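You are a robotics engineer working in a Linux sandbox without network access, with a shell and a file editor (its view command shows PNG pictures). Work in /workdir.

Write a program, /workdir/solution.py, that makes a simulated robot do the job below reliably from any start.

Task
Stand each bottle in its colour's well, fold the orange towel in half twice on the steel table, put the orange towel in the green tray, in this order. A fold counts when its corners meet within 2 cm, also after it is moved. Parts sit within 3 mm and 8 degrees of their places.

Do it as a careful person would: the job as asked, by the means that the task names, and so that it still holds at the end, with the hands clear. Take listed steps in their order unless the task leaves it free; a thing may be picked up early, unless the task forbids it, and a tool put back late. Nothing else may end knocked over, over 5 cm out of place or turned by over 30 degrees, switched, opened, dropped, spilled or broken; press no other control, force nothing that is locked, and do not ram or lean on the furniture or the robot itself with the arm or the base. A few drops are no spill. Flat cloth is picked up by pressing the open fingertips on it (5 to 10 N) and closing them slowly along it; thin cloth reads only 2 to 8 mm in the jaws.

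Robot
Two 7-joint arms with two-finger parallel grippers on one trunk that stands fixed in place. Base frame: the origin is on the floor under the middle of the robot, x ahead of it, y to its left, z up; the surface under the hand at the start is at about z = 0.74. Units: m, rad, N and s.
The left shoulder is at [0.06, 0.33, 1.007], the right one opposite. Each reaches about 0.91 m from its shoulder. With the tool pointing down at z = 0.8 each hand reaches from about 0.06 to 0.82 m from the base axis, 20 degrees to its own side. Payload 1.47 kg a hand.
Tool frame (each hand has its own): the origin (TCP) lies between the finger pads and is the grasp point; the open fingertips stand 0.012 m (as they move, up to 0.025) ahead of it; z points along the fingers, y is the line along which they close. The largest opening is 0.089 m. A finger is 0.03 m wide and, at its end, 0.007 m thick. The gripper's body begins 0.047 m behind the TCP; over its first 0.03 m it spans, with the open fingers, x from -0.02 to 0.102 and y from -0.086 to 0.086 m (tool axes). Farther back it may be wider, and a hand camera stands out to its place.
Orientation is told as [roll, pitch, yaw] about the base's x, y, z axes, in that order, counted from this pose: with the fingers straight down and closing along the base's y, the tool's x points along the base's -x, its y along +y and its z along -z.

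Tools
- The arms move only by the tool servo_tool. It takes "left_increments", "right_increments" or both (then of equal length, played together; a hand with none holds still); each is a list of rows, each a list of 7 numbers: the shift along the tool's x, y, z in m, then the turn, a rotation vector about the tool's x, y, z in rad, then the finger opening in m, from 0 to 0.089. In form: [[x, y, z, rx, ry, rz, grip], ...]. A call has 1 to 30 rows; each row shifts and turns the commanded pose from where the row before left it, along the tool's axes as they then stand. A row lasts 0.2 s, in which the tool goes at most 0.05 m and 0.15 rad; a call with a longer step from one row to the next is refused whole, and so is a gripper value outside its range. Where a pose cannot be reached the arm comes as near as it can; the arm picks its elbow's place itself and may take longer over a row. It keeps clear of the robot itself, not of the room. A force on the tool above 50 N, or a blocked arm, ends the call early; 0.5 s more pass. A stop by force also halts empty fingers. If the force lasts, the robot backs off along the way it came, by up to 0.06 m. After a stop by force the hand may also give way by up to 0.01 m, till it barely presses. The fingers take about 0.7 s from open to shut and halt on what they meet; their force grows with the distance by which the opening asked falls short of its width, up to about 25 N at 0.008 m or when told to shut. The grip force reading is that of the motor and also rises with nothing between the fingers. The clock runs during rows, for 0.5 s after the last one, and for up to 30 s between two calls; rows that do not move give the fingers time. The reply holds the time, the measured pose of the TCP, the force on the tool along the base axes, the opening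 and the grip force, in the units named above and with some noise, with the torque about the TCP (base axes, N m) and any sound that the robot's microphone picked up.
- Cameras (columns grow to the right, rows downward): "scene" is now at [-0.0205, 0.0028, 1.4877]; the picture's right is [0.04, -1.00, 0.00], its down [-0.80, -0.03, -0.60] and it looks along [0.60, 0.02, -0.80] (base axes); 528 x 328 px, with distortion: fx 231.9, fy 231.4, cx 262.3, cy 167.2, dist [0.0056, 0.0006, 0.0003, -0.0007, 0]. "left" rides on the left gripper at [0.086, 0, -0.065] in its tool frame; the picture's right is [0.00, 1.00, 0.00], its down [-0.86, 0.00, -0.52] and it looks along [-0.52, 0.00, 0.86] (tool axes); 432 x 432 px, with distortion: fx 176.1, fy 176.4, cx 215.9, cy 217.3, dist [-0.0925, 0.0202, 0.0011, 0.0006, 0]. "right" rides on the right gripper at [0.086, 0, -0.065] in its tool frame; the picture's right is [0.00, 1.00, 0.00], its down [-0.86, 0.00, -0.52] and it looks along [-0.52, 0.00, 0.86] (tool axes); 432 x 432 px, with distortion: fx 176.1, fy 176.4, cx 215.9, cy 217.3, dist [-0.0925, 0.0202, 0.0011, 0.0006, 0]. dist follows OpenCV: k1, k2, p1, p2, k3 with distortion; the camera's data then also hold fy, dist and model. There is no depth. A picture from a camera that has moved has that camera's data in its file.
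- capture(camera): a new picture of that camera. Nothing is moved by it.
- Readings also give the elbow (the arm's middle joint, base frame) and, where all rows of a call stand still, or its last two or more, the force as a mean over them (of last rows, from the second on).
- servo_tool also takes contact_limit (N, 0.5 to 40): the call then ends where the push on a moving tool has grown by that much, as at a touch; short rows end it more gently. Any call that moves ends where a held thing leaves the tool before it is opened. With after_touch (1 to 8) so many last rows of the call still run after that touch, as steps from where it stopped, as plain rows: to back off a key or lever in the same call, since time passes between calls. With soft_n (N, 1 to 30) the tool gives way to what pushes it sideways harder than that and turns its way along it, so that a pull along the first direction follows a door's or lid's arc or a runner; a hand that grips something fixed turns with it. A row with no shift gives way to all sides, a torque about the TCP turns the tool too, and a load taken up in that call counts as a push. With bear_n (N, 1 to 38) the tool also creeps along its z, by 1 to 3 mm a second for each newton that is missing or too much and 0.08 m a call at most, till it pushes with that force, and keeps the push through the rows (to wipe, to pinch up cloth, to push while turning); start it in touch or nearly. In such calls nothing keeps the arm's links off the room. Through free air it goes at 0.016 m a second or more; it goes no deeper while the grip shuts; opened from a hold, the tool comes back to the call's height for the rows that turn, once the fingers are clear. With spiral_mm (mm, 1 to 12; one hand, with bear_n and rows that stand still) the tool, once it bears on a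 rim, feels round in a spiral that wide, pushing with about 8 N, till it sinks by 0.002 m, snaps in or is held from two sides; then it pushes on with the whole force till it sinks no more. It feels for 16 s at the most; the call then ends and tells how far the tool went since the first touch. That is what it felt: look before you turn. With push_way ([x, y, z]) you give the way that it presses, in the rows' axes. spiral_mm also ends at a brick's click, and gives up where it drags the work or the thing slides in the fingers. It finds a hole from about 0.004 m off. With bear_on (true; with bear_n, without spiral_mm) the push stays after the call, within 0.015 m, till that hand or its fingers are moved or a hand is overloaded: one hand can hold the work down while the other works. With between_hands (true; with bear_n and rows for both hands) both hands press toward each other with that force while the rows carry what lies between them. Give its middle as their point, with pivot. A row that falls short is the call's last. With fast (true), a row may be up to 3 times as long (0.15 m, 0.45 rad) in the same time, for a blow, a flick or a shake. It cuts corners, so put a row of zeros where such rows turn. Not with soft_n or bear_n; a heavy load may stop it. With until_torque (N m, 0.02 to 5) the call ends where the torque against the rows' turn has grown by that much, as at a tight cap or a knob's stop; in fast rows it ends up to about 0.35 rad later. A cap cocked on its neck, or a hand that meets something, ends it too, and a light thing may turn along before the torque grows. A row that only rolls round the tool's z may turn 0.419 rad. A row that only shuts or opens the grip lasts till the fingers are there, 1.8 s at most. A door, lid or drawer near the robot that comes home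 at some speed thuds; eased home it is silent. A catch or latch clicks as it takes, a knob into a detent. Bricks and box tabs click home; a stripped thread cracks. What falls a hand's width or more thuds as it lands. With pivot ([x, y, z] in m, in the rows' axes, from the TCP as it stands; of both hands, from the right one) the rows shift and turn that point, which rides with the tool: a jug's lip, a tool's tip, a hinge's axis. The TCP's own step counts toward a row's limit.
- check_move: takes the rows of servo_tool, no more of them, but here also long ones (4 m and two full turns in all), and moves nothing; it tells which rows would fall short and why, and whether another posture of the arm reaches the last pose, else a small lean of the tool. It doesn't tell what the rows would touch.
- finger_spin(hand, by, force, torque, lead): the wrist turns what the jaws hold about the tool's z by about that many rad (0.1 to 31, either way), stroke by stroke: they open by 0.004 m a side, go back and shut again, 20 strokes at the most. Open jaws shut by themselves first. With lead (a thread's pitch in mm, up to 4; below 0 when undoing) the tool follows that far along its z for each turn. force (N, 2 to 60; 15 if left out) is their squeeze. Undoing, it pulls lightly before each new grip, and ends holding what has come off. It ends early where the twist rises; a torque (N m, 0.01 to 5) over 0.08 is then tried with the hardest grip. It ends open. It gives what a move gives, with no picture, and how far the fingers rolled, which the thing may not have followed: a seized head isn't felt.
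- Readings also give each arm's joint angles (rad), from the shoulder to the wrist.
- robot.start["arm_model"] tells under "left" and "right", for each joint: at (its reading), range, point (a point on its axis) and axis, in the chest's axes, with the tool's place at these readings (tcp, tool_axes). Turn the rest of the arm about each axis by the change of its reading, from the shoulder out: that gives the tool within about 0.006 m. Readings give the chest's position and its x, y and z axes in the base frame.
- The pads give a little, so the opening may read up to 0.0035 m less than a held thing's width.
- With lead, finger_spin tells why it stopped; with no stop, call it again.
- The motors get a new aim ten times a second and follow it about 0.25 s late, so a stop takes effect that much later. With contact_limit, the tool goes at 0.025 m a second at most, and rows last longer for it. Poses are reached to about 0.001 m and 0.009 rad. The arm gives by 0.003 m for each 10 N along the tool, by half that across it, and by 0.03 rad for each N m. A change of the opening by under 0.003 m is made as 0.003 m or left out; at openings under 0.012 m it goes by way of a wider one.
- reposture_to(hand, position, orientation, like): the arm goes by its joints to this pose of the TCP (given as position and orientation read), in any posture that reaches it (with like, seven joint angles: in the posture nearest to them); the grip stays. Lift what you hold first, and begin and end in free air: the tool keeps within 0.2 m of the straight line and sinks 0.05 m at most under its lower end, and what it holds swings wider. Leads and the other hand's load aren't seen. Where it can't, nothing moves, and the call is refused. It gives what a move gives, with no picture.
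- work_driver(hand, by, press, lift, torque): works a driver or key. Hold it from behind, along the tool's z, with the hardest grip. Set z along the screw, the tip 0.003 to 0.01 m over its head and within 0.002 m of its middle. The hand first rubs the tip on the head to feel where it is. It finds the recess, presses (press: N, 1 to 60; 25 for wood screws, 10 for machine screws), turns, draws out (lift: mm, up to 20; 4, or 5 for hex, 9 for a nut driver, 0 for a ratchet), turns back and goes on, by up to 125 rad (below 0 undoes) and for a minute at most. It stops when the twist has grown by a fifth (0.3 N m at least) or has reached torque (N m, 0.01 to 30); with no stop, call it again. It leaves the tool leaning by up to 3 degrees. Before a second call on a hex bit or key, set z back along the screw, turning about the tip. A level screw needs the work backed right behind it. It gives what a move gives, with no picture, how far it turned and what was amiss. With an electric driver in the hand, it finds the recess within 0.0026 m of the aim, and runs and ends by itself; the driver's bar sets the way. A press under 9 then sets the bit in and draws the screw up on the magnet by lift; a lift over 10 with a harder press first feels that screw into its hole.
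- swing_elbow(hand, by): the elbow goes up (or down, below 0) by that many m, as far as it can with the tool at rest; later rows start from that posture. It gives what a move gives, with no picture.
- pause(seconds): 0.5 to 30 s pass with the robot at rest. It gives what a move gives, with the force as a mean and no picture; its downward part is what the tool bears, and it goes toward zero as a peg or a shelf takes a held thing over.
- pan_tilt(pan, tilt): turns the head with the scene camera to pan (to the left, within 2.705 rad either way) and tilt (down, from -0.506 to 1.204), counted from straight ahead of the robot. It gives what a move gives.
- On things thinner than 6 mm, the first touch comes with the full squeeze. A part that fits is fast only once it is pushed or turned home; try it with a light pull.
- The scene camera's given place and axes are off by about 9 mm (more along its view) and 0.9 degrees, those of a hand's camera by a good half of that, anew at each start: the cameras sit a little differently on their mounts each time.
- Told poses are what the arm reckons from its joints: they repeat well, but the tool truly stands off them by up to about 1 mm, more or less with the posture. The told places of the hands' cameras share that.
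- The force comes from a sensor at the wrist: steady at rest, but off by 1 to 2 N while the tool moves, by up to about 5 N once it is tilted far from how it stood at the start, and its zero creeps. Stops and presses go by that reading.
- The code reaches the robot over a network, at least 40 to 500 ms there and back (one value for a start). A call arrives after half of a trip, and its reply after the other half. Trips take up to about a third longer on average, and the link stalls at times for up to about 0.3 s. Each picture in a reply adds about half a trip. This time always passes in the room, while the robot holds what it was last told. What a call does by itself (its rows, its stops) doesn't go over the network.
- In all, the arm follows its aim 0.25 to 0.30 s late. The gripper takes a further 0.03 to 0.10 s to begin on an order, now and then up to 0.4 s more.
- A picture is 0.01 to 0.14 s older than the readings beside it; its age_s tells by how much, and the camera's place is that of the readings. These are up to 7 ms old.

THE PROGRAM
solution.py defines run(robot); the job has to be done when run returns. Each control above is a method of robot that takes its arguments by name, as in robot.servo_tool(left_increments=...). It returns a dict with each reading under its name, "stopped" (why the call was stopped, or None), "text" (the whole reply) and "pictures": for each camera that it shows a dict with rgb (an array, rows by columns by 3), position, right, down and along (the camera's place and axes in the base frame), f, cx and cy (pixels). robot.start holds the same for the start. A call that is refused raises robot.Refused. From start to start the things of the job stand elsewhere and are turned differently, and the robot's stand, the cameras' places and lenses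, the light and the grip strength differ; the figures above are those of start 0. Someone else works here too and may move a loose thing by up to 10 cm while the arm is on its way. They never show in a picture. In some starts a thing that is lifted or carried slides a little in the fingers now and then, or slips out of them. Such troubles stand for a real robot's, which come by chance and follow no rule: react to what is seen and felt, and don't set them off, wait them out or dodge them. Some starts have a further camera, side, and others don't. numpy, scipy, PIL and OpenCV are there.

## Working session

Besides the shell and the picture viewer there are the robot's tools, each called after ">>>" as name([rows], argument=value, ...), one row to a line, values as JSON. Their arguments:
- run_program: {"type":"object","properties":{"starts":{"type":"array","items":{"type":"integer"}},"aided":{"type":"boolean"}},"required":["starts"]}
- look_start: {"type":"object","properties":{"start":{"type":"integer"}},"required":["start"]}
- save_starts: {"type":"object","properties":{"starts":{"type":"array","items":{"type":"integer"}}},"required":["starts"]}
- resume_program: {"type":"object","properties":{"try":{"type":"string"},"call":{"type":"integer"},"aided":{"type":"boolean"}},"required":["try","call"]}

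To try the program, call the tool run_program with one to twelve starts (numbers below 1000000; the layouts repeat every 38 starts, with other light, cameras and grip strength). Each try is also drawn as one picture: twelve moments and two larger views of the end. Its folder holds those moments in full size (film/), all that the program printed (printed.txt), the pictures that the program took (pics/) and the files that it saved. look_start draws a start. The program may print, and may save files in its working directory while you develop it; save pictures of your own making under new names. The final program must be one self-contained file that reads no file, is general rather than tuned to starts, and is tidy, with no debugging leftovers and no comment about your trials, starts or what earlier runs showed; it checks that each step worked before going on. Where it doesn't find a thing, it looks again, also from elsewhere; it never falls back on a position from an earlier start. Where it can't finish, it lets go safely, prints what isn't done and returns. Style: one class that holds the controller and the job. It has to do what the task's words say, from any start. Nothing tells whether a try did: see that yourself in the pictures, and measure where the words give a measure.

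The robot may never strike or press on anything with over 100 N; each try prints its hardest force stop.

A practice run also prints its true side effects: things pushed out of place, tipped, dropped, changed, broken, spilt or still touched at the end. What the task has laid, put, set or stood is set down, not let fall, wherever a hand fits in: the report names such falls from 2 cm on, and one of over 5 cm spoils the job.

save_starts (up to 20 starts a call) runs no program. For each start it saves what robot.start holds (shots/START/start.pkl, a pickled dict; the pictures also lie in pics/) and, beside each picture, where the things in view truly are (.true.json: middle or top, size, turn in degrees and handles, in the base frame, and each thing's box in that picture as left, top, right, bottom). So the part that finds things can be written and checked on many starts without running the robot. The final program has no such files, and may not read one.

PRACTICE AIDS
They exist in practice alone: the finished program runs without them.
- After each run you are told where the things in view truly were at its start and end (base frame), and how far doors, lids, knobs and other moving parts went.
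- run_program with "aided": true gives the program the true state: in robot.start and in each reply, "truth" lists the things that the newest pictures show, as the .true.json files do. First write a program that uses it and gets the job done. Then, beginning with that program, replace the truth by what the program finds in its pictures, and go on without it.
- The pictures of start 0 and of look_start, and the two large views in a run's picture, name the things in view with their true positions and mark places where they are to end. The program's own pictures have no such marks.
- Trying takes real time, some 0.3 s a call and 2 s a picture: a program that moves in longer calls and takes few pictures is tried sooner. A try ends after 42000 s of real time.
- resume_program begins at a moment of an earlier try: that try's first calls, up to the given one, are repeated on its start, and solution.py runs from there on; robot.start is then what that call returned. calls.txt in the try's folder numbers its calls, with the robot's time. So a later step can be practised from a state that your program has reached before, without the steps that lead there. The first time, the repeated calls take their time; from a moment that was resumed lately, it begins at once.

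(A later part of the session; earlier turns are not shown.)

```bash
cd /workdir; cat src/c_bottle.py src/d_cloth.py src/e_ctrl.py
```

```text
# ---------------------------------------------------------------- the bottles

def edge_strength(view, points, tangents, blur):
    """How strong an edge runs along each tangent, from 0 to 1, and whether the point is in sight."""
    if blur not in view.masks:
        smooth = cv2.GaussianBlur(np.sqrt(view.rgb + 0.02), (0, 0), blur)
        dx, dy = (cv2.Sobel(smooth, -1, *way, ksize=1) * np.hypot(blur, 1) for way in ((1, 0), (0, 1)))
        view.masks[blur] = (dx * dx).sum(2), (dx * dy).sum(2), (dy * dy).sum(2)
    pixels = project(view, points)
    a, b = np.moveaxis(project(view, points + 0.0005 * tangents) - pixels, -1, 0)
    xx, xy, yy = (sample(image, pixels) for image in view.masks[blur])
    across = (b * b * xx - 2 * a * b * xy + a * a * yy) / (a * a + b * b + 1e-12)
    strength = np.sqrt(np.maximum(2 * across - xx - yy, 0))
    return strength / (strength + 0.25), sample(view.clear, pixels)


def facing(view, k, feet, axes):
    """For each bottle three rows: its axis, across it, and toward the camera; and how much from the side it is seen."""
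    sight = view.at - feet - axes * HEIGHT[k] / 2
    across = np.cross(sight / np.linalg.norm(sight, axis=1, keepdims=True), axes)
    sidelong = np.linalg.norm(across, axis=1)
    across /= sidelong[:, None] + 1e-9
    return np.stack([axes + 0 * across, across, np.cross(axes, across)], 1), sidelong


def contour_score(view, k, feet, axes, blur):
    """How well the edges of bottle k show in each of these poses; about 1 at best."""
    r, h = RADIUS[k], HEIGHT[k]
    bands = [(t, r) for t in (0.0, LABEL, h - 0.026)[:1 if k == WHITE else 3]] + [(h - 0.015, CAP[k])]
    marks = [(t, radius, angle, 1) for t, radius in bands for angle in np.linspace(-1.1, 1.1, 7)]
    marks += [(h, CAP[k], angle, 1) for angle in np.pi + np.linspace(-1.3, 1.3, 11)]
    flanks = [(t, r) for t in np.linspace(0.004, h - 0.026, 4)] + [(h - 0.008, CAP[k]), (h - 0.004, CAP[k])]
    marks += [(t, radius, angle, 0) for t, radius in flanks for angle in (-1.4, 1.4)]
    t, radius, angle, curved = np.array(marks).T
    frames = facing(view, k, feet, axes)[0]
    points = feet[:, None] + np.c_[t, radius * np.sin(angle), radius * np.cos(angle)] @ frames
    tangents = np.c_[1 - curved, curved * np.cos(angle), -curved * np.sin(angle)] @ frames
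    strength, seen = edge_strength(view, points, tangents, blur)
    return ((strength - 0.2) * seen).mean(1) / 0.4


def bottle_match(view, k, feet, frames):
    """How well one view shows bottle k; each frame's rows are its axis, across it, and toward the camera."""
    r, h = RADIUS[k], HEIGHT[k]

    def seen(name, points):
        return sample(mask(view, name), project(view, feet[:, None] + np.array(points) @ frames)).mean(1)

    def band(heights, radius=r):
        return [[t, s * radius, np.sqrt(1 - s * s) * radius] for t in heights for s in (-0.7, 0, 0.7)]

    def beside(heights, radius=r, sides=(-1, 1)):
        return [[t, s * (radius + gap), 0] for t in heights for s in sides for gap in (0.002, 0.004)]

    foot, shoulder, label = [0.003, 0.013, 0.023], [h - 0.023, h - 0.018], [0.031, h - 0.030]
    around = [beside([h - 0.008, h], 0.8 * r + 0.001, [side]) for side in (-1, 1)]
    around += [band(shoulder), [[h + 0.004, s * 0.5 * r, -0.8 * r - 0.003] for s in (-1, 0, 1)]]
    cap = seen("dark", band([h - 0.010, h - 0.005], 0.8 * r)) - np.max([seen("dark", p) for p in around], 0)
    if k == WHITE:
        body = shoulder + label + foot[1:]
        printed = np.min([seen("paper", beside(foot + label, r + 0.003, [side])) for side in (-1, 1)], 0)
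        return (cap * (0.5 + 0.5 * seen("white", band(body))) * (1 - printed) + 0.3 * seen("white", band(body))
                - 0.3 * seen("white", beside(body)) - seen("tinted", band(shoulder + foot)))
    name = NAMES[k]
    return (0.3 * cap + 0.45 * seen(name, band(foot)) + 0.35 * seen(name, band(shoulder))
            - 0.15 * seen(name, band(label + [-0.004])) - 0.4 * seen(name, beside(foot + shoulder)))


def bottle_score(views, k, feet, axes, least_weight, edges):
    """How well bottle k, with its foot at `feet` and its axis along `axes`, explains the views; about 1 at best."""
    total, weights = 0, 0
    for view in views:
        frames, sidelong = facing(view, k, feet, axes)
        ends = project(view, feet[:, None] + np.array([[0, 0, RADIUS[k]], [HEIGHT[k], 0, 0]]) @ frames)
        weight = sample(view.clear, ends).min(1) * ramp(sidelong, 0.05, 0.5)
        match = bottle_match(view, k, feet, frames)
        if edges:
            match = 0.7 * match + 0.5 * contour_score(view, k, feet, axes, 1.2)
        total, weights = total + weight * match, weights + weight
    return total / np.maximum(weights, least_weight)


def find_bottle(views, k, spots, lying=False, least_weight=2.2):
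    """The best pose of bottle k over these spots of the table, standing or lying: (score, foot, axis)."""
    name, mark = ("dark", HEIGHT[k] - 0.006) if k == WHITE else (NAMES[k], 0.013)
    marks = spots + UP * (RADIUS[k] if lying else mark)
    marks = marks[np.max([sample(mask(view, name), project(view, marks)) for view in views], 0) > 0.3]
    if not len(marks):
        return -1.0, None, None
    yaws = np.linspace(0, 2 * np.pi, 24, endpoint=False) if lying else [0.0]
    poses = np.c_[np.repeat(marks, len(yaws), 0), np.tile(yaws, len(marks))]

    def placed(poses):
        axes = np.c_[np.cos(poses[:, 3]), np.sin(poses[:, 3]), 0 * poses[:, 3]] if lying else UP + 0 * poses[:, :3]
        return poses[:, :3] - axes * mark, axes

    moves = grid([-1, 0, 1], [-1, 0, 1], [0], [-20, 0, 20] if lying else [0]).reshape(-1, 4)
    poses = poses[np.argsort(-bottle_score(views, k, *placed(poses), least_weight, False))[:400]]
    for step, kept in ((0.003, 12), (0.002, 6), (0.001, 3), (0.001, 1), (0.0005, 1), (0.00025, 1)):
        poses = poses[np.argsort(-bottle_score(views, k, *placed(poses), least_weight, True))[:kept]]
        poses = np.unique((poses[:, None] + moves * step).reshape(-1, 4).round(6), axis=0)
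    scores = bottle_score(views, k, *placed(poses), least_weight, True)
    feet, axes = placed(poses)
    return scores.max(), feet[scores.argmax()], axes[scores.argmax()]


def fit_standing(view, k, foot):
    """The place near `foot` at which the edges of standing bottle k fit best: (score, foot)."""
    feet = foot + grid(*[np.arange(-0.012, 0.0121, 0.002)] * 2, [0.0]).reshape(-1, 3)
    moves = grid([-1, 0, 1], [-1, 0, 1], [0]).reshape(-1, 3) / 1000
    for step, blur, kept in ((1, 1.5, 12), (1, 0.8, 8), (0.5, 0.8, 4), (0.5, 0.8, 2), (0.25, 0.8, 2), (0.25, 0.8, 1)):
        feet = feet[np.argsort(-contour_score(view, k, feet, UP, blur))[:kept]]
        feet = np.unique((feet[:, None] + moves * step).reshape(-1, 3).round(6), axis=0)
    scores = contour_score(view, k, feet, UP, 0.8)
    return scores.max(), feet[scores.argmax()]


def shows_seated(view, k, floor):
    """Whether bottle k stands on the floor of its well: it hides the dark hole, and its edges are where they belong."""
    hole = project(view, floor + UP * WELL_DEPTH + circle(8) * 0.4 * RADIUS[k])
    return sample(view.value, hole).mean() > 0.55 and contour_score(view, k, floor[None], UP, 0.8)[0] > 0.33

# ---------------------------------------------------------------- the towel and the tray

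def outline(view, name, z, rack, least=0.004):
    """The rectangle round the largest patch of this colour on the table, seen on the plane at height z.

    Its axis u points away from the robot and v to the left; `whole` tells that no part of it is out of sight.
    """
    step = 0.002
    plane = grid(rack[0] + np.arange(-0.45, 0.25, step), rack[1] + np.arange(-0.63, 0.63, step), [z])[:, :, 0]
    pixels = project(view, plane)
    seen = sample(view.clear - (name != "towel") * mask(view, "towel"), pixels)
    patch = sample(mask(view, name), pixels) > 0.5 * np.maximum(seen, 0.5)
    patch = cv2.morphologyEx(patch.astype(np.uint8), cv2.MORPH_OPEN, np.ones((2, 2)), anchor=(1, 1))
    contours = cv2.findContours(patch, cv2.RETR_EXTERNAL, cv2.CHAIN_APPROX_NONE)[0]
    contour = max(contours, key=lambda c: cv2.contourArea(cv2.convexHull(c)), default=None)
    if contour is None or cv2.contourArea(cv2.convexHull(contour)) * step ** 2 < least:
        return None
    columns, rows = contour[:, 0].T
    border = plane[rows, columns]
    hidden = maximum_filter(seen < 0.5, 7)[rows, columns]
    angle = wrap(-np.radians(cv2.minAreaRect(contour)[2]), np.pi / 2)
    for _ in range(2):
        u, v = level(angle), level(angle + np.pi / 2)
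        local = border @ np.array([u, v]).T
        low, high = np.percentile(local, [4, 96], axis=0)
        middle, size = (low + high) / 2, high - low
        local -= middle
        side = (abs(local) - size / 2).argmax(1)
        sign = np.sign(local[np.arange(len(side)), side])
        along = local[np.arange(len(side)), 1 - side] * (1 - 2 * side)
        terms = np.c_[side == 0, side == 1, (side == 0) * sign, (side == 1) * sign, -along]
        shown = ~hidden if (~hidden).sum() > 20 else hidden
        gaps = local[np.arange(len(side)), side] - sign * size[side] / 2
        change = robust_solve(terms[shown], gaps[shown], 0.003)[0]
        centre = at((middle[0] + change[0]) * u + (middle[1] + change[1]) * v, TABLE)
        size, angle = size + 2 * change[2:4] + step, angle + change[4]
    return SimpleNamespace(centre=centre, u=level(angle), v=level(angle + np.pi / 2), size=size, border=border,
                           whole=hidden.mean() < 0.03, fill=cv2.contourArea(contour) * step ** 2 / size.prod())


def towel_edge(view, point, outward, thickness, span=0.03):
    """The point of the towel's edge on the line through `point` along `outward`; None if it isn't seen."""
    offsets = np.arange(-span, span + 1e-9, 0.0005)
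    lines = at(point, TABLE + thickness) + np.outer(np.linspace(-0.012, 0.012, 7), np.cross(UP, outward))
    pixels = project(view, lines[:, None] + outward * offsets[:, None])
    orange = sample(mask(view, "towel"), pixels) > 0.5
    last = len(offsets) - 1 - orange[:, ::-1].argmax(1)
    near = abs(np.arange(len(offsets)) - last[:, None]) <= 10
    redness = np.where(near, sample(view.rgb[..., 0] - view.rgb[..., 2], pixels), np.nan)
    half = (np.nanmax(redness, 1) + np.nanmin(redness, 1)) / 2
    found = offsets[last] + ((redness > half[:, None]).sum(1) - 10.5) * 0.0005
    good = (last > 10) & (last < len(offsets) - 11) & (np.where(near, sample(view.clear, pixels), 1).min(1) > 0.5)
    return at(point + outward * np.median(found[good]), TABLE) if good.sum() >= 3 else None


def towel_end(view, end, u, outward, inset):
    """The point near `end` on an end of the folded towel that lies `inset` from its open side, which is toward u."""
    side = towel_edge(view, end + u * inset - outward * 0.035, u, 0.004)
    return None if side is None else towel_edge(view, side + outward * 0.035 - u * inset, outward, 0.004)


class Job:
    """The controller and the job."""

    def __init__(self, robot):
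        self.robot = robot
        self.state = robot.start
        self.arms = robot.start["arm_model"]
        self.chest = np.array(robot.start["chest position"], float)
        self.width = {hand: min(OPEN, robot.start[hand + "_width"]) for hand in HANDS}
        self.mounts = {hand: np.zeros(6) for hand in HANDS}
        self.rack = self.tray = self.towel = None
        self.bottles = {}       # foot and axis of each bottle that has been found
        self.seated = set()
        self.knocks = 0
        self.undone = ["standing the bottles in their wells", "folding the towel", "putting the towel in the tray"]

    # ------------------------------------------------------------ moving

    def pose(self, hand):
        axes = Rotation.from_euler("xyz", self.state[hand + "_orientation"]).as_matrix() @ DOWNWARD
        return np.array(self.state[hand + "_position"], float), axes

    def note(self, reply):
        """Keep a call's readings, and give up if the arms run into something again and again."""
        self.state = reply
        if any(words in (reply["stopped"] or "") for words in ("passed its limit", "blocked")):
            self.knocks += 1
            if self.knocks == 3:
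                raise RuntimeError("the arms keep meeting something")

    def play(self, rows, **options):
        """Play rows for one hand or both; returns why they were stopped, or None."""
        for first in range(0, max(map(len, rows.values())), 30):
            part = {hand: each[first:first + 30] for hand, each in rows.items()}
            self.note(self.robot.servo_tool(**{hand + "_increments": part[hand] for hand in part}, **options))
            self.width.update({hand: part[hand][-1][6] for hand in part})
            if self.state["stopped"]:
                break
        return self.state["stopped"]

    def follow(self, paths, width=None, speed=0.045, spin=0.145, rest=0, **options):
        """Lead each hand through its list of poses, in step; returns why the move was stopped, or None."""
        widths = {hand: self.width[hand] if width is None else width for hand in paths}
        now = {hand: self.pose(hand) for hand in paths}
        rows = {hand: [] for hand in paths}
        for goals in zip(*paths.values()):
            legs = [(hand, now[hand], goal, *swing_between(hand, now[hand], goal)) for hand, goal in zip(paths, goals)]
            count = 1 + int(max(max(np.linalg.norm(goal[0] - start[0]) / speed,
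                                    np.linalg.norm(UP * swing + start[1] @ tilt) / spin)
                                for _, start, goal, swing, tilt in legs))
            for hand, start, goal, swing, tilt in legs:
                for s in np.arange(1, count + 1) / count:
                    pose = start[0] + (goal[0] - start[0]) * s, turn(UP * swing * s) @ start[1] @ turn(tilt * s)
                    rows[hand].append(row(now[hand], pose, widths[hand]))
                    now[hand] = pose
        return self.play({hand: rows[hand] + still(widths[hand], rest) for hand in paths}, **options)

    def move(self, hand, *poses, **options):
        return self.follow({hand: poses}, **options)

    def is_at(self, hand, pose, within=0.008):
        place, axes = self.pose(hand)
        return np.linalg.norm(place - pose[0]) < within and np.linalg.norm(turn_vector(axes.T @ pose[1])) < 0.05

    def go(self, hand, *poses, **options):
        """Move through free air and make sure of the arrival; returns whether the hand got there."""
        if self.move(hand, *poses, **options):
            return False
        return self.is_at(hand, poses[-1]) or (not self.move(hand, poses[-1], **options) and self.is_at(hand, poses[-1]))

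    def rise(self, hand, z=CARRY + 0.04, **options):
        place, axes = self.pose(hand)
        return place[2] > z - 0.005 or not self.move(hand, (at(place, z), axes), **options)

    def fingers(self, hands, width, rest=3, **options):
        return self.play({hand: still(width, rest) for hand in hands}, **options)

    def joints_for(self, hand, pose):
        return inverse(self.arms[hand], hand, pose[0] - self.chest, pose[1])

    def reaches(self, hand, *poses, spare=0.012):
        """Whether the arm reaches all these poses without stretching out or folding up."""
        for place, axes in poses:
            wrist = place - axes[:, 2] * 0.25
            across = max(place[1], wrist[1]) if hand == "right" else -min(place[1], wrist[1])
            wrist = wrist - SHOULDER[hand]
            if (np.linalg.norm(wrist) > 0.76 or np.hypot(*wrist[:2]) < 0.17 or across > ACROSS
                    or self.joints_for(hand, (place + unit(wrist) * spare, axes)) is None):
                return False
        return True

    def reposture(self, hand, pose):
        """Go to a pose high over the table by the joints, ending with the elbow up."""
        joints = self.joints_for(hand, pose)
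        like = {} if joints is None else {"like": joints.tolist()}
        orientation = Rotation.from_matrix(pose[1] @ DOWNWARD).as_euler("xyz").tolist()
        try:
            self.note(self.robot.reposture_to(hand=hand, position=pose[0].tolist(), orientation=orientation, **like))
        except self.robot.Refused:
            self.move(hand, pose)

    def lane(self, place):
        """The nearest place at which a hand can travel and turn well clear of the bottles and of the card behind them."""
        return np.array([min(place[0], self.rack[0] - 0.14), place[1], max(place[2], CARRY + 0.1)])

    def travel(self, hand, goal, **options):
        """Bring a hand to the lane in front of a goal; it goes by the joints, since rows let the elbow wander."""
        place, axes = self.pose(hand)
        poses = [(at(place, self.lane(place)[2]), axes), (self.lane(place), axes)]
        if np.linalg.norm(poses[1][0] - place) > 0.005 or options:
            self.move(hand, *poses, **options)
        self.reposture(hand, (self.lane(goal[0]), goal[1]))

    def park(self, hand):
        pose = PARK[hand], tool(0, 0.2)
        if not self.is_at(hand, pose, 0.02):
            self.travel(hand, pose)

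    # ------------------------------------------------------------ looking

    def look(self, hand):
        picture = self.robot.capture(camera=hand)["pictures"][hand]
        view = new_view(picture, hand, self.pose(hand), self.state[hand + "_width"])
        return balance(mounted(view, self.mounts[hand]))

    def look_from(self, hand, x, y, head=0.0, lean=LOOK_DOWN, z=1.0):
        """A picture from about this place, drawn into the range that suits the arm."""
        offset = at([x, y], 0) - at(SHOULDER[hand], 0)
        place = at(SHOULDER[hand] + unit(offset) * np.clip(np.linalg.norm(offset), 0.32, 0.66), z)
        pose = place, tool(head, lean)
        self.travel(hand, pose)
        self.move(hand, pose, width=OPEN, rest=1)
        return self.look(hand)

    def find_the_rack(self):
        views = []
        for hand, x, y in (("right", 0.42, -0.35), ("left", 0.36, 0.38)):
            self.reposture(hand, (np.array([x, y, 1.02]), tool(0, LOOK_DOWN)))
            views.append(self.look(hand))
        self.rack, rings = find_rack(views)
        for y in (0.0, -0.2, 0.15):
            if rings >= 3:
                break
            views.append(self.look_from("right", 0.5, y, z=1.06))
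            self.rack, rings = find_rack(views)
        if rings < 2:
            raise RuntimeError("the rack was not found")
        self.tray = self.find_patch("tray", TRAY_RIM, TRAY, views[0])

    def find_patch(self, name, z, size, view=None):
        """The outline of the tray or the towel, all of it in sight; the right hand looks until it has it."""
        aim = self.rack[:3] - (0.15, 0.4, 0) if name == "tray" else self.rack[:3] - (0.22, 0, 0)
        found = None
        for shift in ((0, 0), (0.03, 0.05), (-0.03, -0.1), (0.05, 0.15)):
            if view is None:
                self.park("left")
                view = self.look_from("right", aim[0] - 0.16 + shift[0], aim[1] + shift[1], z=1.05)
            patch, view = outline(view, name, z, self.rack), None
            if patch and patch.whole and (size is None or abs(patch.size - size).max() < 0.03):
                return patch
            if patch:
                aim, found = patch.centre, patch
        if found is None:
            raise RuntimeError(f"the {name} was not found")
        return found

    def calibrate_cameras(self):
        """Look at the rings from four sides with each hand, to learn how its camera sits."""
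        views = []
        for _ in range(2):
            for hand in ("right", "left"):
                self.park(other(hand))
                toward = at(self.rack[:3] - SHOULDER[hand], 0)
                way, mirror = unit(toward), 1 if hand == "left" else -1
                for back, z, spin, lean, tilt in ((0.16, 0.98, -1.6, 0.45, 0.25), (0.10, 0.99, 0, 0.7, 0),
                                                  (0.16, 0.98, 1.6, 0.1, 0.25), (0.3, 1.1, 0, LOOK_DOWN, 0)):
                    axes = tilted(tool(bearing(way) + mirror * spin, lean), way, tilt)
                    camera = at(SHOULDER[hand] + way * min(np.linalg.norm(toward) - back, 0.66), z)
                    self.move(hand, (camera - axes @ CAMERA, axes), width=OPEN, rest=1)
                    views.append(self.look(hand))
            self.rack, self.mounts, support = calibrate(views, self.rack, self.mounts)
            if min(support.values()) >= 8:
                return
        raise RuntimeError("the wells could not be made out")
```

```bash
cd /workdir; cat src/f_bottles.py; cat dev/wrap.py
```

```text
    # ------------------------------------------------------------ finding the bottles

    def table_spots(self, step):
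        """Places on the table, apart from the rack and what stands behind it."""
        offsets = grid(np.arange(0.01 - TABLE_FRONT, 0.25, step), np.arange(-TABLE_SIDE, TABLE_SIDE, step)).reshape(-1, 2)
        offsets = offsets[(offsets[:, 0] < -0.04) | (abs(offsets[:, 1]) > 0.2)]
        return np.c_[self.rack[:2] + offsets, np.full(len(offsets), TABLE)]

    def survey_bottles(self, thorough=False):
        """Look from more and more places until all bottles outside the wells are found; if thorough, from all."""
        x, y = self.rack[:2]
        rounds = ([("left", x - 0.20, y + 0.22, 0.7), ("left", 0.36, y + 0.40, 0.0),
                   ("left", x - 0.25, y + 0.55, -0.7), ("left", x - 0.05, y + 0.47, 0.0, 0.1)],
                  [("left", x - 0.30, y + 0.05, 0.0), ("left", x - 0.16, y + 0.15, -0.6, 0.2),
                   ("left", x - 0.30, y + 0.25, -1.2)],
                  [("right", x - 0.30, y - 0.10, 0.3), ("right", x - 0.30, y - 0.40, 0.0),
                   ("right", x - 0.16, y - 0.25, 0.0, 0.1)])
        self.bottles = {k: self.bottles[k] for k in self.seated}
        spots, views = self.table_spots(0.004), []
        for places in rounds:
            self.park(other(places[0][0]))
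            views += [self.look_from(*place) for place in places]
            if places is rounds[-1]:
                top = grid(np.arange(-0.032, 0.033, 0.004), np.arange(-0.2, 0.2, 0.004), [0.0]).reshape(-1, 3)
                spots = np.vstack([spots, self.rack[:3] + top])
            elif thorough:
                continue
            for k in sorted(set(range(7)) - set(self.bottles), key=lambda k: k == WHITE):
                free = spots
                for foot, _ in self.bottles.values():
                    free = free[np.hypot(*(free - foot).T[:2]) > 0.02]
                found = find_bottle(views, k, free)
                if found[0] < 0.75:
                    found = max(found, find_bottle(views, k, free, lying=True), key=lambda each: each[0])
                if found[0] > 0.45:
                    self.bottles[k] = found[1:]
            if len(self.bottles) == 7:
                break

    def empty_wells(self):
        """The wells in which no bottle is seen to stand, from any of three sides."""
        empty = set(range(7))
        self.park("left")
        for side in (0.0, -0.12, 0.12):
            view = self.look_from("right", self.rack[0] - 0.3, self.rack[1] + side, lean=LOOK_DOWN + 0.2, z=0.96)
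            empty = {k for k in empty if k not in self.seated or not shows_seated(view, k, self.well_floor(k))}
            if not empty & self.seated:
                break
        return empty

    # ------------------------------------------------------------ choosing a grasp

    def obstacles(self, without):
        points = [bottle_surface(k, *self.bottles[k]) for k in self.bottles if k != without]
        corners = self.tray.centre + grid([-0.5, 0.5], [-0.5, 0.5]).reshape(-1, 2)[[0, 1, 3, 2, 0]] @ (
            self.tray.size[:, None] * [self.tray.u, self.tray.v])
        rim = [np.linspace(at(a, TRAY_RIM), at(b, TRAY_RIM), 20) for a, b in zip(corners, corners[1:])]
        return np.vstack(points + rim)

    def awkwardness(self, hand, pose, width, obstacles):
        """What speaks against a hand pose: little room to the things round it, or a wrist turned far."""
        place, axes = pose
        boxes = hand_boxes(width)
        room = box_distance(((obstacles - place) @ axes)[:, None], boxes[:, 0], boxes[:, 1]).min()
        corners = place + box_corners(boxes) @ axes.T - at(self.rack, TABLE)
        rack = box_distance(corners, np.array([-0.04, -0.2, -0.1]), np.array([0.035, 0.2, RACK_TOP - TABLE])).min()
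        # The card behind the rack is a tent whose front leans back.
        card = np.minimum(corners[:, 0] - 0.02 - 0.36 * corners[:, 2], 0.36 - abs(corners[:, 1])).max()
        swing = abs(wrap(bearing(axes[:, 1]) + np.pi / 2 - bearing(place - SHOULDER[hand])))
        if room < 0.001 or rack < 0 or corners[:, 2].min() < 0 or swing > 2.5:
            return np.inf
        return 2 * ramp(room, 0.012, 0.001) ** 2 + 60 * max(card, 0) + 0.1 * swing

    def best_stance(self, hand, poses, width, obstacles):
        """The least awkward of these poses that the arm reaches, also raised: (cost, pose), or (inf, None)."""
        costs = [self.awkwardness(hand, pose, width, obstacles) for pose in poses]
        for i in np.argsort(costs):
            place, axes = poses[i]
            if costs[i] < np.inf and self.reaches(hand, poses[i], (place + UP * (CARRY - TABLE), axes)):
                return costs[i], poses[i]
        return np.inf, None

    def stance_at(self, hand, k, foot, lean, depth=0.015, offset=None):
        """The best way for a leaning hand to be at bottle k standing on `foot`.

        The TCP is `depth` below the bottle's top, or the bottle is in the hand with its foot at `offset`.
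        """
        lowest = tip_reach(2 * RADIUS[k]) * np.cos(lean) + 0.016 * abs(np.sin(lean))
        height = max(HEIGHT[k] - depth, WELL_DEPTH + 0.003 + lowest)
        turns = [tool(head, lean) for head in np.radians(np.arange(0, 360, 15))]
        poses = [(foot + UP * height if offset is None else foot - axes @ offset, axes) for axes in turns]
        return self.best_stance(hand, poses, 2 * RADIUS[k] + 0.012, self.obstacles(k))

    def well_floor(self, k):
        return wells_of(self.rack)[k] - UP * WELL_DEPTH

    def ways_into_well(self, k):
        """Each hand and grip that can stand bottle k in its well, the best first: (cost, hand, grip)."""
        ways = [(self.stance_at(hand, k, self.well_floor(k), *grip)[0] + 1.2 * grip[0] + 0.8 * (grip[1] < 0.01), hand, grip)
                for hand in HANDS for grip in GRIPS]
        return sorted(way for way in ways if way[0] < np.inf)

    def direct_plan(self, k, foot, ways):
        """One hand takes bottle k from `foot` to its well: (cost, hand, grasp, None)."""
        best = (np.inf,)
        for at_well, hand, grip in ways:
            if at_well < best[0]:
                cost, grasp = self.stance_at(hand, k, foot, *grip)
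                if cost + at_well < best[0]:
                    best = cost + at_well, hand, grasp, None
        return best

    def shuts_out_neighbour(self, k):
        """Whether bottle k, once in its well, would leave no room to bring in a shorter neighbour."""
        before = self.bottles[k]
        self.bottles[k] = self.well_floor(k), UP
        shut = any(not self.ways_into_well(j) for j in {k - 1, k + 1} & set(range(7)) - self.seated if HEIGHT[j] < HEIGHT[k])
        self.bottles[k] = before
        return shut

    def free_spots(self, k, hand, room=0.045):
        """Bare places on the table where bottle k can be put down for a while, the handiest for this hand first."""
        spots = self.table_spots(0.02)
        offsets = spots - self.rack[:3]
        free = (offsets[:, 0] > 0.04 - TABLE_FRONT) & (offsets[:, 0] < -0.1) & (abs(offsets[:, 1]) < TABLE_SIDE - 0.08)
        for patch in (self.towel, self.tray):
            free &= (abs((spots - patch.centre) @ np.array([patch.u, patch.v]).T) - patch.size / 2).max(1) > 0.035
        spots = spots[free & (KDTree(self.obstacles(k)[:, :2]).query(spots[:, :2])[0] > room)]
        return spots[np.argsort(np.linalg.norm(spots - SHOULDER[hand] - 0.4 * AHEAD, axis=1))]

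    def staging_plan(self, k, ways):
        """Stand bottle k where it is easier to take to its well: (cost, hand, grasp, new foot and axis)."""
        foot, axis = self.bottles[k]
        handy = SHOULDER[ways[0][1]] + 0.4 * AHEAD
        spots = self.free_spots(k, ways[0][1])
        spots = spots[np.linalg.norm(spots - foot, axis=1) > 0.05 * axis[2]]
        best = (np.inf,)
        for hand in HANDS:
            if axis[2] > 0.7:
                grasps = [self.stance_at(hand, k, foot, lean) for lean in (0.0, 0.3, 0.6, -0.3)]
            else:
                grasps = [self.best_stance(hand, self.lying_grasps(k, side, lean), 2 * RADIUS[k] + 0.016, self.obstacles(k))
                          for side, lean in ((1, -0.5), (-1, 1.0), (1, -0.3), (-1, 0.9))]
            near = spots[np.linalg.norm(spots - SHOULDER[hand], axis=1) < 0.74]
            for order, (cost, grasp) in enumerate(grasps):
                if cost + 0.3 * order >= best[0]:
                    continue
                offset, upright = (foot - grasp[0]) @ grasp[1], axis @ grasp[1]
                for spot in near[:90:6]:
                    there = self.stance_at(hand, k, spot, np.arctan2(upright[0], -upright[2]), offset=offset)[0]
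                    if there < 1 and self.direct_plan(k, spot, ways)[0] < np.inf:
                        total = cost + there + 0.3 * order + np.linalg.norm(spot - handy)
                        best = min(best, (total, hand, grasp, (spot, UP)), key=lambda plan: plan[0])
                        break
        return best

    def turning_plan(self, k):
        """Lay lying bottle k down crosswise in the clear, to be stood up from there: (cost, hand, grasp, new foot and axis)."""
        obstacles, width = self.obstacles(k), 2 * RADIUS[k] + 0.016
        plans = [(np.inf,)]
        for hand in HANDS:
            poses = [pose for side in (1, -1) for lean in (0.0, 0.35, -0.35, 0.6, -0.6)
                     for pose in self.lying_grasps(k, side, lean, (0.5 * HEIGHT[k], 0.02, HEIGHT[k] - 0.015))]
            cost, grasp = self.best_stance(hand, poses, width, obstacles)
            spots = self.free_spots(k, "left", 0.085)[:60:4] if grasp else []
            for spot, axis in product(spots, (LEFT, -LEFT)):
                target = spot + UP * RADIUS[k] - axis * HEIGHT[k] / 2, axis
                if self.best_stance(hand, [moved_along(grasp, self.bottles[k], target)], width, obstacles)[0] < 1:
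                    plans.append((cost + 2, hand, grasp, target))
                    break
        return min(plans, key=lambda plan: plan[0])

    def lying_grasps(self, k, side, lean, depths=(0.022, 0.03)):
        """Grasps across lying bottle k, with the camera toward its cap (side 1) or toward its foot (side -1)."""
        foot, axis = self.bottles[k]
        lowest = tip_reach(2 * RADIUS[k]) * np.cos(lean) + 0.0165 * abs(np.sin(lean))
        height = foot[2] - RADIUS[k] + lowest + 0.004
        return [(at(foot + axis * (HEIGHT[k] - depth), height), tool(bearing(side * axis), lean)) for depth in depths]

    def next_plan(self, tries):
        """Short bottles go first, as their neighbours in the rack would be in the way later: (k, plan)."""
        best = np.inf, None, None
        for rank, k in enumerate(sorted(set(self.bottles) - self.seated, key=lambda k: HEIGHT[k])):
            extra = 0.7 * rank + 0.5 * max(tries[k] - 2, 0)
            ways = self.ways_into_well(k) if tries[k] < 8 and extra < best[0] else []
            if not ways:
                continue
            standing = self.bottles[k][1][2] > 0.7
            plan = self.direct_plan(k, self.bottles[k][0], ways) if standing else (np.inf,)
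            cost = plan[0] - ways[0][0]
            if cost > 1.5:
                staging = self.staging_plan(k, ways)
                if not standing and (staging[0] == np.inf or tries[k] % 3 == 2):
                    staging = min(self.turning_plan(k), (staging[0] + 9, *staging[1:]), key=lambda each: each[0])
                if staging[0] + 1.0 + tries[k] < cost or cost == np.inf:
                    plan, cost = staging, staging[0]
            if cost + extra < best[0]:
                best = min(best, (cost + extra + 20 * self.shuts_out_neighbour(k), k, plan), key=lambda each: each[0])
        return best[1:]

    # ------------------------------------------------------------ handling a bottle

    def holds(self, hand, k):
        return abs(self.state[hand + "_width"] - 2 * RADIUS[k] + 0.001) < 0.004

    def bottle_under(self, hand, k):
        """Measure bottle k again from close above; returns whether it is still there."""
        foot, axis = self.bottles[k]
        view = self.look(hand)
        if axis[2] > 0.7:
            score, foot = fit_standing(view, k, foot)
        else:
            spots = foot + axis * 0.013 + grid(*[np.arange(-0.012, 0.0121, 0.003)] * 2, [-RADIUS[k]]).reshape(-1, 3)
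            if k == WHITE:
                spots = spots + axis * (HEIGHT[k] - 0.019)
            score, foot, axis = find_bottle([view], k, spots, lying=True, least_weight=0.01)
        if score < 0.45 or axis @ self.bottles[k][1] < 0.95:
            return False
        self.bottles[k] = foot, axis
        return True

    def take_bottle(self, hand, k, grasp):
        """Grasp and lift bottle k; returns its foot and axis in the tool's axes, or None."""
        foot, axis = self.bottles[k]
        standing = axis[2] > 0.7
        width = 2 * RADIUS[k] + (0.012 if standing else 0.016)

        def pose(z=None):
            """The grasp, moved along with the latest measure of the bottle."""
            place, axes = moved_along(grasp, (foot, axis), self.bottles[k])
            return place if z is None else at(place, z), axes

        self.park(other(hand))
        self.travel(hand, grasp)
        for z, opening in ((CARRY + 0.035, OPEN), (grasp[0][2] + 0.042, width))[:1 + standing]:
            if not (self.go(hand, pose(z), width=opening, speed=0.025, rest=1) and self.bottle_under(hand, k)):
                return None
        if not standing and not self.go(hand, pose(grasp[0][2] + 0.06), width=width, speed=0.025):
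            return None
        if self.move(hand, pose(grasp[0][2] + 0.035), pose(), speed=0.005, contact_limit=3):
            return None
        self.play({hand: still(2 * RADIUS[k] + 0.004, 2) + still(2 * RADIUS[k] - 0.002, 2) + still(0.0, 2)})
        if not self.holds(hand, k):
            self.fingers([hand], width + 0.006)
            return None
        (foot, axis), (place, axes) = self.bottles[k], self.pose(hand)
        self.move(hand, (place + UP * 0.01, axes), (place + UP * (CARRY - TABLE), axes), speed=0.025)
        return ((foot - place) @ axes * [1, 0, 1], axis @ axes) if self.holds(hand, k) else None

    def carry_bottle(self, hand, k, held, foot, axis=UP):
        """Bring the held bottle over `foot`, upright or lying along `axis`; returns the hand's axes there, or None."""
        (offset, upright), (place, axes) = held, self.pose(hand)
        if axis[2] > 0.7:
            pose = self.stance_at(hand, k, foot, np.arctan2(upright[0], -upright[2]), offset=offset)[1]
        else:
            pose = moved_along((place, axes), (place + axes @ offset, axes @ upright), (foot, axis))
        if pose is None:
            return None
        goal = pose[0] + UP * (CARRY + 0.01 + RADIUS[k] * (1 - axis[2]) - foot[2]), pose[1]
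        self.move(hand, (self.lane(place), axes), (self.lane(goal[0]), goal[1]), speed=0.025, spin=0.12)
        if self.holds(hand, k):
            self.travel(hand, goal)
        return goal[1] if self.holds(hand, k) and self.go(hand, goal, speed=0.025) and self.holds(hand, k) else None

    def let_go_bottle(self, hand, k):
        self.play({hand: still(2 * RADIUS[k] + 0.002, 2) + still(2 * RADIUS[k] + 0.012, 2)})
        place, axes = self.pose(hand)
        self.move(hand, (place + UP * 0.045, axes), (at(place, CARRY + 0.05), axes), speed=0.02)

    def set_down(self, hand, k, held, foot, axis=UP):
        """Set the held bottle down on the table."""
        axes = self.carry_bottle(hand, k, held, foot, axis)
        if axes is None:
            return False
        place = foot - axes @ held[0]
        self.move(hand, (place + UP * 0.035, axes), speed=0.025)
        self.move(hand, (place - UP * 0.015, axes), speed=0.003, contact_limit=2.5)
        if not self.holds(hand, k):
            return False
        self.let_go_bottle(hand, k)
        self.bottles[k] = foot, axis
        return True

    def seat_bottle(self, hand, k, held):
        """Lower the held bottle into its well, feeling for the well if it meets the rim."""
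        axes = self.carry_bottle(hand, k, held, self.well_floor(k))
        if axes is None:
            return False
        well, down = wells_of(self.rack)[k], (-UP @ axes).tolist()

        def sunk():
            place, turned = self.pose(hand)
            return RACK_TOP - (place + turned @ held[0])[2]

        self.move(hand, (well + UP * 0.03 - axes @ held[0], axes), speed=0.02, rest=1)
        self.move(hand, (well - UP * (WELL_DEPTH + 0.008) - axes @ held[0], axes), speed=0.004, contact_limit=3)
        if self.holds(hand, k) and sunk() < 0.006:
            self.fingers([hand], 0.0, bear_n=6, spiral_mm=5, push_way=down)
        if self.holds(hand, k):
            self.fingers([hand], 0.0, rest=5, bear_n=6, push_way=down)
        if not self.holds(hand, k) or sunk() < 0.014:
            return False
        self.let_go_bottle(hand, k)
        self.bottles[k] = self.well_floor(k), UP
        self.seated.add(k)
        return True

    def put_aside(self, hand, k, held):
        """Stand a bottle that is still in the hand on a free spot; returns whether it stands there."""
        self.rise(hand, CARRY + 0.07, speed=0.025)
        for spot in self.free_spots(k, hand)[:60:4]:
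            if not self.holds(hand, k):
                return False
            if self.set_down(hand, k, held, spot):
                return True
        raise RuntimeError(f"there is no room to put the {NAMES[k]} bottle down")

    def move_bottle(self, k, hand, grasp, target):
        """Take bottle k to its well, or to `target`; returns whether it is known where the bottle is afterwards."""
        held = self.take_bottle(hand, k, grasp)
        if held is None:
            return False
        placed = self.seat_bottle(hand, k, held) if target is None else self.set_down(hand, k, held, *target)
        return placed or (self.holds(hand, k) and self.put_aside(hand, k, held))

    def rack_the_bottles(self):
        tries = [0] * 7
        for attempt in range(3):
            self.survey_bottles(thorough=attempt > 0)
            k, plan = self.next_plan(tries)
            while plan:
                tries[k] += 1
                if not self.move_bottle(k, *plan[1:]):
                    self.park(plan[1])
                    self.survey_bottles(thorough=tries[k] > 2)
                k, plan = self.next_plan(tries)
            empty = self.empty_wells()
            if not empty:
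                return
            self.seated -= empty
        raise RuntimeError("these bottles are not in their wells: " + ", ".join(NAMES[k] for k in sorted(empty)))



# ---- development wrapper
import pickle, sys, time, traceback
np.set_printoptions(precision=4,suppress=True,linewidth=250)
LOG=open('log.txt','w'); T0=time.time()
def print(*a): LOG.write('## '+' '.join(map(str,a)).replace('\n',' ')+'\n'); LOG.flush()
class Spy:
    def __init__(s,r): s.r=r; s.start=r.start; s.Refused=r.Refused; s.n=0; s.shots=[]; s.job=None; s.truth={}
    def __getattr__(s,name):
        def call(**k):
            s.n+=1; f=sys._getframe(1); st=[]
            while f:
                if f.f_code.co_name not in('play','follow','move','go','reposture','fingers','look','call','work','run','<module>','<dictcomp>','<listcomp>','lead') and 'self' in f.f_locals and isinstance(f.f_locals['self'],Job): st.append(f.f_code.co_name)
                f=f.f_back
            d=getattr(s.r,name)(**k); w='<'.join(st[:2])
            if name=='capture':
                c=k['camera']; j=s.job
                s.shots.append((c,d['pictures'][c],{k:v for k,v in j.state.items() if k not in('pictures','text')},d.get('truth'),dict(n=s.n,where=st,mount=j.mounts[c],rack=j.rack,bottles=dict(j.bottles),locals={k:v for k,v in {**sys._getframe(3).f_locals,**sys._getframe(2).f_locals}.items() if k in('k','held','well','place','foot') and not callable(v)})))
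                LOG.write('%d pic%d %s %s\n'%(s.n,len(s.shots)-1,c,w))
            else:
                for h in [h for h in HANDS if h+'_increments' in k or k.get('hand')==h]:
                    LOG.write('%d %.0f %s %s %s p%s F%s M%s w%.4f g%.0f q%s %s %s\n'%(s.n,d['clock'],w,h[0],{a:b for a,b in k.items() if a in('contact_limit','bear_n','spiral_mm','soft_n')} or (name[:3] if name!='servo_tool' else ''),d[h+'_position'],d[h+'_ft_force'],d[h+'_moment'],d[h+'_width'],d[h+'_gripper_force'],np.round(d[h+'_joint angles'],1).tolist(),(d['stopped'] or '')[:90],d['text'][-260:].replace('\n',' ') if 'spiral_mm' in k else ''))
            for t in d.get('truth') or []:
                if 'towel' in t['name']: v=np.array(t['own_corners'])
                elif 'bottle' in t['name'] or t['name'] in('green tray','leaflet'): v=np.r_[t['centre'],t.get('tilt',0)/1000]
                else: continue
                o=s.truth.get(t['name'])
                if o is None or abs(o-v).max()>.0015 and (name=='capture' or 'bottle' in t['name'] and any(x in w for x in('seat','let_go','stand'))):
                    s.truth[t['name']]=v; LOG.write('   T %s %s%s\n'%(t['name'].split()[0 if 'bottle' in t['name'] else -1],str(v.round(3).tolist()).replace(' ',''),' dmax %d'%(1000*np.linalg.norm(v[:,None]-v[None],axis=2).max()) if v.ndim>1 else ''))
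            LOG.flush(); return d
        return call
def _trace(owner,name,show):
    old=owner[name] if isinstance(owner,dict) else getattr(owner,name)
    def new(*a,**k):
        r=old(*a,**k); print(name,show(a,r)); return r
    if isinstance(owner,dict): owner[name]=new
    else: setattr(owner,name,new)
_trace(globals(),'shows_seated',lambda a,r:(a[1],bool(r)))
_trace(globals(),'fit_standing',lambda a,r:r)
_trace(globals(),'towel_end',lambda a,r:r)
_trace(globals(),'outline',lambda a,r:(a[1],r and (r.centre,round(bearing(r.u),3),r.size,round(r.fill,3),r.whole)))
_trace(Job,'move_bottle',lambda a,r:(NAMES[a[1]],a[2],a[4],r))
_trace(Job,'lifts_whole',lambda a,r:r)
_trace(Job,'edge_pinch',lambda a,r:('inner',a[2],'w',a[0].state['right_width']))
_trace(Job,'calibrate_cameras',lambda a,r:(a[0].rack,a[0].mounts))
def run(robot):
    spy=Spy(robot); job=spy.job=Job(spy)
    try: job.work()
    except Exception: print('EXC',traceback.format_exc())
    print('wall',round(time.time()-T0)); pickle.dump(spy.shots,open('shots.pkl','wb'))
```

```bash
cd /workdir; cat dev/exp27.py | head -60; for d in runs/027_*; do echo $d; grep -h RES $d/log.txt | cut -c1-230; done
```

```text
RNG=np.random.default_rng()
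class Exp(Job):
    rise_by=float(RNG.choice([.4,1.]))
    def rack_the_bottles(self): print('RES rise',self.rise_by)
    def calibrate_cameras(self): pass
    def put_towel_in_tray(self): pass
    def second_fold(self): raise RuntimeError('enough')
    def G(self,hands): return [(self.state[h+'_width'],self.state[h+'_gripper_force']) for h in hands]
    def find_towel(self):
        r=Job.find_towel(self); C=np.array([t for t in self.robot.shots[-1][3] if 'towel' in t['name']][0]['own_corners'])-at(self.rack,TABLE)
        print('RES towel pic',len(self.robot.shots)-1,self.towel.size,round(self.towel.fill,3),(C*1000).round().astype(int).tolist()); return r
    def tug_free(self,hand,snag): print('RES snag',hand,snag-self.rack[:3]); Job.tug_free(self,hand,snag)
    F=[]
    def shift(self,hands,*a,**k):
        r=Job.shift(self,hands,*a,**k)
        if k.get('rest')==3: print('RES lift',[self.state[h+'_ft_force'] for h in hands],self.G(hands))
        if k.get('rest')==2: self.F.append(int(np.linalg.norm(self.force(hands[0]))) if not r else r[25:60])
        return r
    def unpinch(self,hands):
        print('RES unpinch',self.F,self.G(hands)); self.F=[]; Job.unpinch(self,hands)
def run(robot):
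    spy=Spy(robot); job=spy.job=Exp(spy)
    try: job.work()
    except Exception: print('EXC',traceback.format_exc())
    print('wall',round(time.time()-T0)); pickle.dump(spy.shots,open('shots.pkl','wb'))
runs/027_start100
## RES rise 1.0
## RES towel pic 4 [0.2789 0.4174] 0.994 [[-350, -191, 1], [-71, -205, 1], [-41, 213, 1], [-319, 230, 1]]
## RES lift [[25.9, -3.3, -13.1], [0.5, 1.1, -0.3]] [(0.0036, 27.9), (0.0023, 28.0)]
## RES unpinch [] [(0.0036, 27.9), (0.0023, 28.0)]
## RES snag left [-0.037   0.1848 -0.0303]
## RES unpinch [4, 7, 8, 10, 15, 20, 24, 28, 33, 35, 36, 37, 37, 37, 37, 37, 40, 40, 42, 36, 38, 38, 38, 38, 38] [(0.002, 27.8)]
## RES unpinch [3, 2, 1, 3, 5, 8, 11, 15, 21, 26, 0] [(0.0029, 27.8)]
## RES towel pic 7 [0.2045 0.3978] 0.967 [[-282, -169, 1], [-58, -151, 1], [-100, 235, 3], [-252, 245, 1]]
## RES towel pic 8 [0.1645 0.4091] 0.952 [[-323, -246, 3], [-160, -208, 1], [-213, 200, 7], [-217, 148, 1]]
runs/027_start103
## RES rise 1.0
## RES towel pic 4 [0.2796 0.4152] 0.997 [[-350, -218, 1], [-70, -233, 1], [-46, 180, 10], [-319, 203, 1]]
## RES lift [[11.6, -5.1, -6.2], [0.5, 2.2, -0.2]] [(0.0023, 27.6), (0.0027, 3.5)]
## RES unpinch [] [(0.0023, 27.6), (0.0027, 3.5)]
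## RES snag left [-0.037   0.1106 -0.0303]
## RES unpinch [4, 3, 4, 8, 11, 15, 20, 23, 27, 31, 33, 35, 36, 37, 0] [(0.002, 28.1)]
## RES towel pic 7 [0.2161 0.406 ] 0.96 [[-296, -213, 1], [-59, -197, 1], [-66, 169, 1], [-260, 208, 1]]
## RES unpinch [] [(0.0012, 27.9), (0.0047, 3.2)]
## RES towel pic 8 [0.2183 0.4087] 0.961 [[-300, -211, 1], [-70, -203, 1], [-75, 196, 1], [-260, 206, 1]]
## RES towel pic 9 [0.1507 0.4047] 1.04 [[-333, -220, 1], [-116, -135, 1], [-213, 229, 1], [-208, 182, 1]]
runs/027_start138
## RES rise 1.0
## RES towel pic 4 [0.2825 0.4241] 0.994 [[-352, -185, 1], [-73, -199, 1], [-43, 219, 1], [-321, 236, 1]]
## RES lift [[0.0, -0.2, 0.1], [0.1, 0.3, -0.5]] [(0.0, 16.2), (0.0029, 6.8)]
## RES unpinch [] [(0.0, 16.2), (0.0029, 6.8)]
## RES towel pic 7 [0.2431 0.4122] 0.975 [[-295, -217, 1], [-83, -194, 1], [-44, 218, 1], [-303, 203, 1]]
## RES towel pic 8 [0.1572 0.3883] 0.83 [[-332, -170, 1], [-132, -157, 1], [-74, 201, 1], [-175, -43, 1]]
runs/027_start141
## RES rise 0.4
## RES towel pic 4 [0.2782 0.4127] 0.999 [[-340, -206, 1], [-60, -221, 1], [-36, 192, 10], [-309, 215, 1]]
## RES lift [[7.7, -4.1, -4.8], [1.1, 1.7, -0.5]] [(0.0036, 8.9), (0.0026, 5.9)]
## RES unpinch [] [(0.0036, 8.9), (0.0026, 5.9)]
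## RES snag left [-0.037   0.1263 -0.0303]
## RES unpinch [6, 4, 5, 8, 11, 16, 20, 24, 28, 33, 35, 33, 35, 36, 37, 38, 38, 37, 39, 39, 39, 39, 41, 0] [(0.0026, 27.6)]
## RES towel pic 7 [0.2001 0.3996] 0.917 [[-273, -192, 1], [-36, -139, 1], [-93, 186, 2], [-255, 229, 1]]
## RES towel pic 8 [0.2673 0.4076] 0.982 [[-376, -185, 1], [-115, -185, 1], [-116, 234, 3], [-387, 212, 1]]
## RES lift [[0.0, 0.2, -0.4], [0.2, -0.1, -0.1]] [(0.0026, 7.1), (0.0026, 8.0)]
## RES towel pic 11 [0.1392 0.4119] 0.979 [[-212, -200, 5], [-238, -204, 1], [-222, 213, 2], [-238, 212, 1]]
runs/027_start24
## RES rise 1.0
## RES towel pic 4 [0.2778 0.4178] 0.994 [[-346, -191, 1], [-67, -205, 1], [-37, 213, 1], [-315, 230, 1]]
## RES lift [[17.3, -5.0, -8.5], [0.5, 1.7, -0.5]] [(0.0039, 28.2), (0.0027, 3.3)]
## RES unpinch [] [(0.0039, 28.2), (0.0027, 3.3)]
## RES snag left [-0.037   0.1603 -0.0303]
## RES unpinch [8, 9, 12, 14, 13, 13, 14, 13, 13, 14, 14, 12, 10, 11, 11, 12, 12, 'nd): the held thing left the tool; '] [(0.0, 0.0)]
## RES unpinch [4, 2, 0, 0, 0, 0, 0, 0, 0, 0, 3, 4, 7, 9, 11, 12, 14, 19, 23, 20, 25, 30, 33, 35, 37] [(0.002, 28.4)]
## RES unpinch [5, 3, 4, 6, 8, 10, 12, 15, 19, 22, 26, 29, 32, 33, 33, 34, 35, 34, 34, 34, 34, 34, 34, 34, 34] [(0.0039, 28.2)]
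runs/027_start27
## RES rise 0.4
## RES towel pic 4 [0.284  0.4219] 0.998 [[-348, -216, 1], [-68, -231, 1], [-44, 182, 10], [-317, 205, 1]]
## RES lift [[8.2, -4.0, -4.8], [0.4, 1.7, -0.2]] [(0.0023, 27.8), (0.0026, 5.2)]
## RES unpinch [] [(0.0023, 27.8), (0.0026, 5.2)]
## RES snag left [-0.037   0.1193 -0.0303]
## RES unpinch [7, 5, 6, 10, 14, 19, 25, 30, 32, 34, 36, 37, 37, 38, 39, 38, 41, 44, 39, 38, 37, 38, 38, 38, 37] [(0.002, 27.8)]
## RES unpinch [6, 4, 3, 2, 5, 8, 13, 15, 17, 19, 23, 27, 33, 36, 34, 35, 0] [(0.0026, 27.7)]
## RES towel pic 7 [0.2023 0.4079] 0.926 [[-288, -186, 1], [-44, -133, 1], [-98, 156, 6], [-256, 234, 1]]
## RES towel pic 8 [0.231 0.391] 0.969 [[-323, -206, 9], [-162, -182, 1], [-117, 216, 4], [-290, 202, 2]]
## RES towel pic 9 [0.1683 0.4168] 0.989 [[-258, -189, 5], [-160, -185, 1], [-177, 232, 3], [-260, 220, 1]]
runs/027_start62
## RES rise 0.4
## RES towel pic 4 [0.2794 0.4214] 0.996 [[-342, -199, 1], [-63, -213, 1], [-33, 205, 1], [-311, 222, 1]]
## RES lift [[0.5, 0.0, -0.2], [0.0, 0.3, -0.4]] [(0.0, 18.3), (0.0026, 25.2)]
## RES unpinch [] [(0.0, 18.3), (0.0026, 25.2)]
## RES towel pic 7 [0.2647 0.4116] 0.997 [[-327, -208, 1], [-71, -211, 1], [-41, 203, 4], [-297, 211, 1]]
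## RES lift [[23.5, -1.2, -11.9], [0.0, 0.7, -0.1]] [(0.0038, 25.2), (0.0029, 25.0)]
## RES unpinch [] [(0.0038, 25.2), (0.0029, 25.0)]
## RES snag left [-0.037   0.1791 -0.0303]
## RES unpinch [5, 7, 11, 16, 22, 26, 27, 28, 29, 31, 32, 33, 33, 34, 33, 34, 35, 36, 35, 34, 33, 33, 34, 36, 39] [(0.0026, 24.6)]
## RES unpinch [4, 4, 3, 8, 13, 19, 26, 29, 30, 31, 33, 34, 34, 34, 36, 37, 37, 35, 35, 35, 36, 35, 35, 37, 37] [(0.0029, 25.1)]
## RES unpinch [5, 3, 4, 7, 14, 21, 25, 30, 31, 32, 32, 33, 34, 36, 37, 35, 36, 35, 35, 35, 35, 35, 37, 37, 38] [(0.0026, 25.5)]
runs/027_start65
## RES rise 0.4
## RES towel pic 4 [0.2786 0.4133] 0.998 [[-344, -216, 1], [-64, -231, 1], [-40, 182, 10], [-313, 205, 1]]
## RES lift [[0.1, 0.2, 0.1], [0.1, 0.6, -0.2]] [(0.0, 21.5), (0.0029, 4.1)]
## RES unpinch [] [(0.0, 21.5), (0.0029, 4.1)]
## RES towel pic 7 [0.2304 0.3989] 0.966 [[-246, -258, 1], [-69, -224, 1], [-40, 178, 1], [-296, 162, 1]]
## RES towel pic 8 [0.1487 0.3943] 0.861 [[-249, -214, 4], [-207, -180, 3], [-69, 173, 6], [-245, -17, 1]]
```

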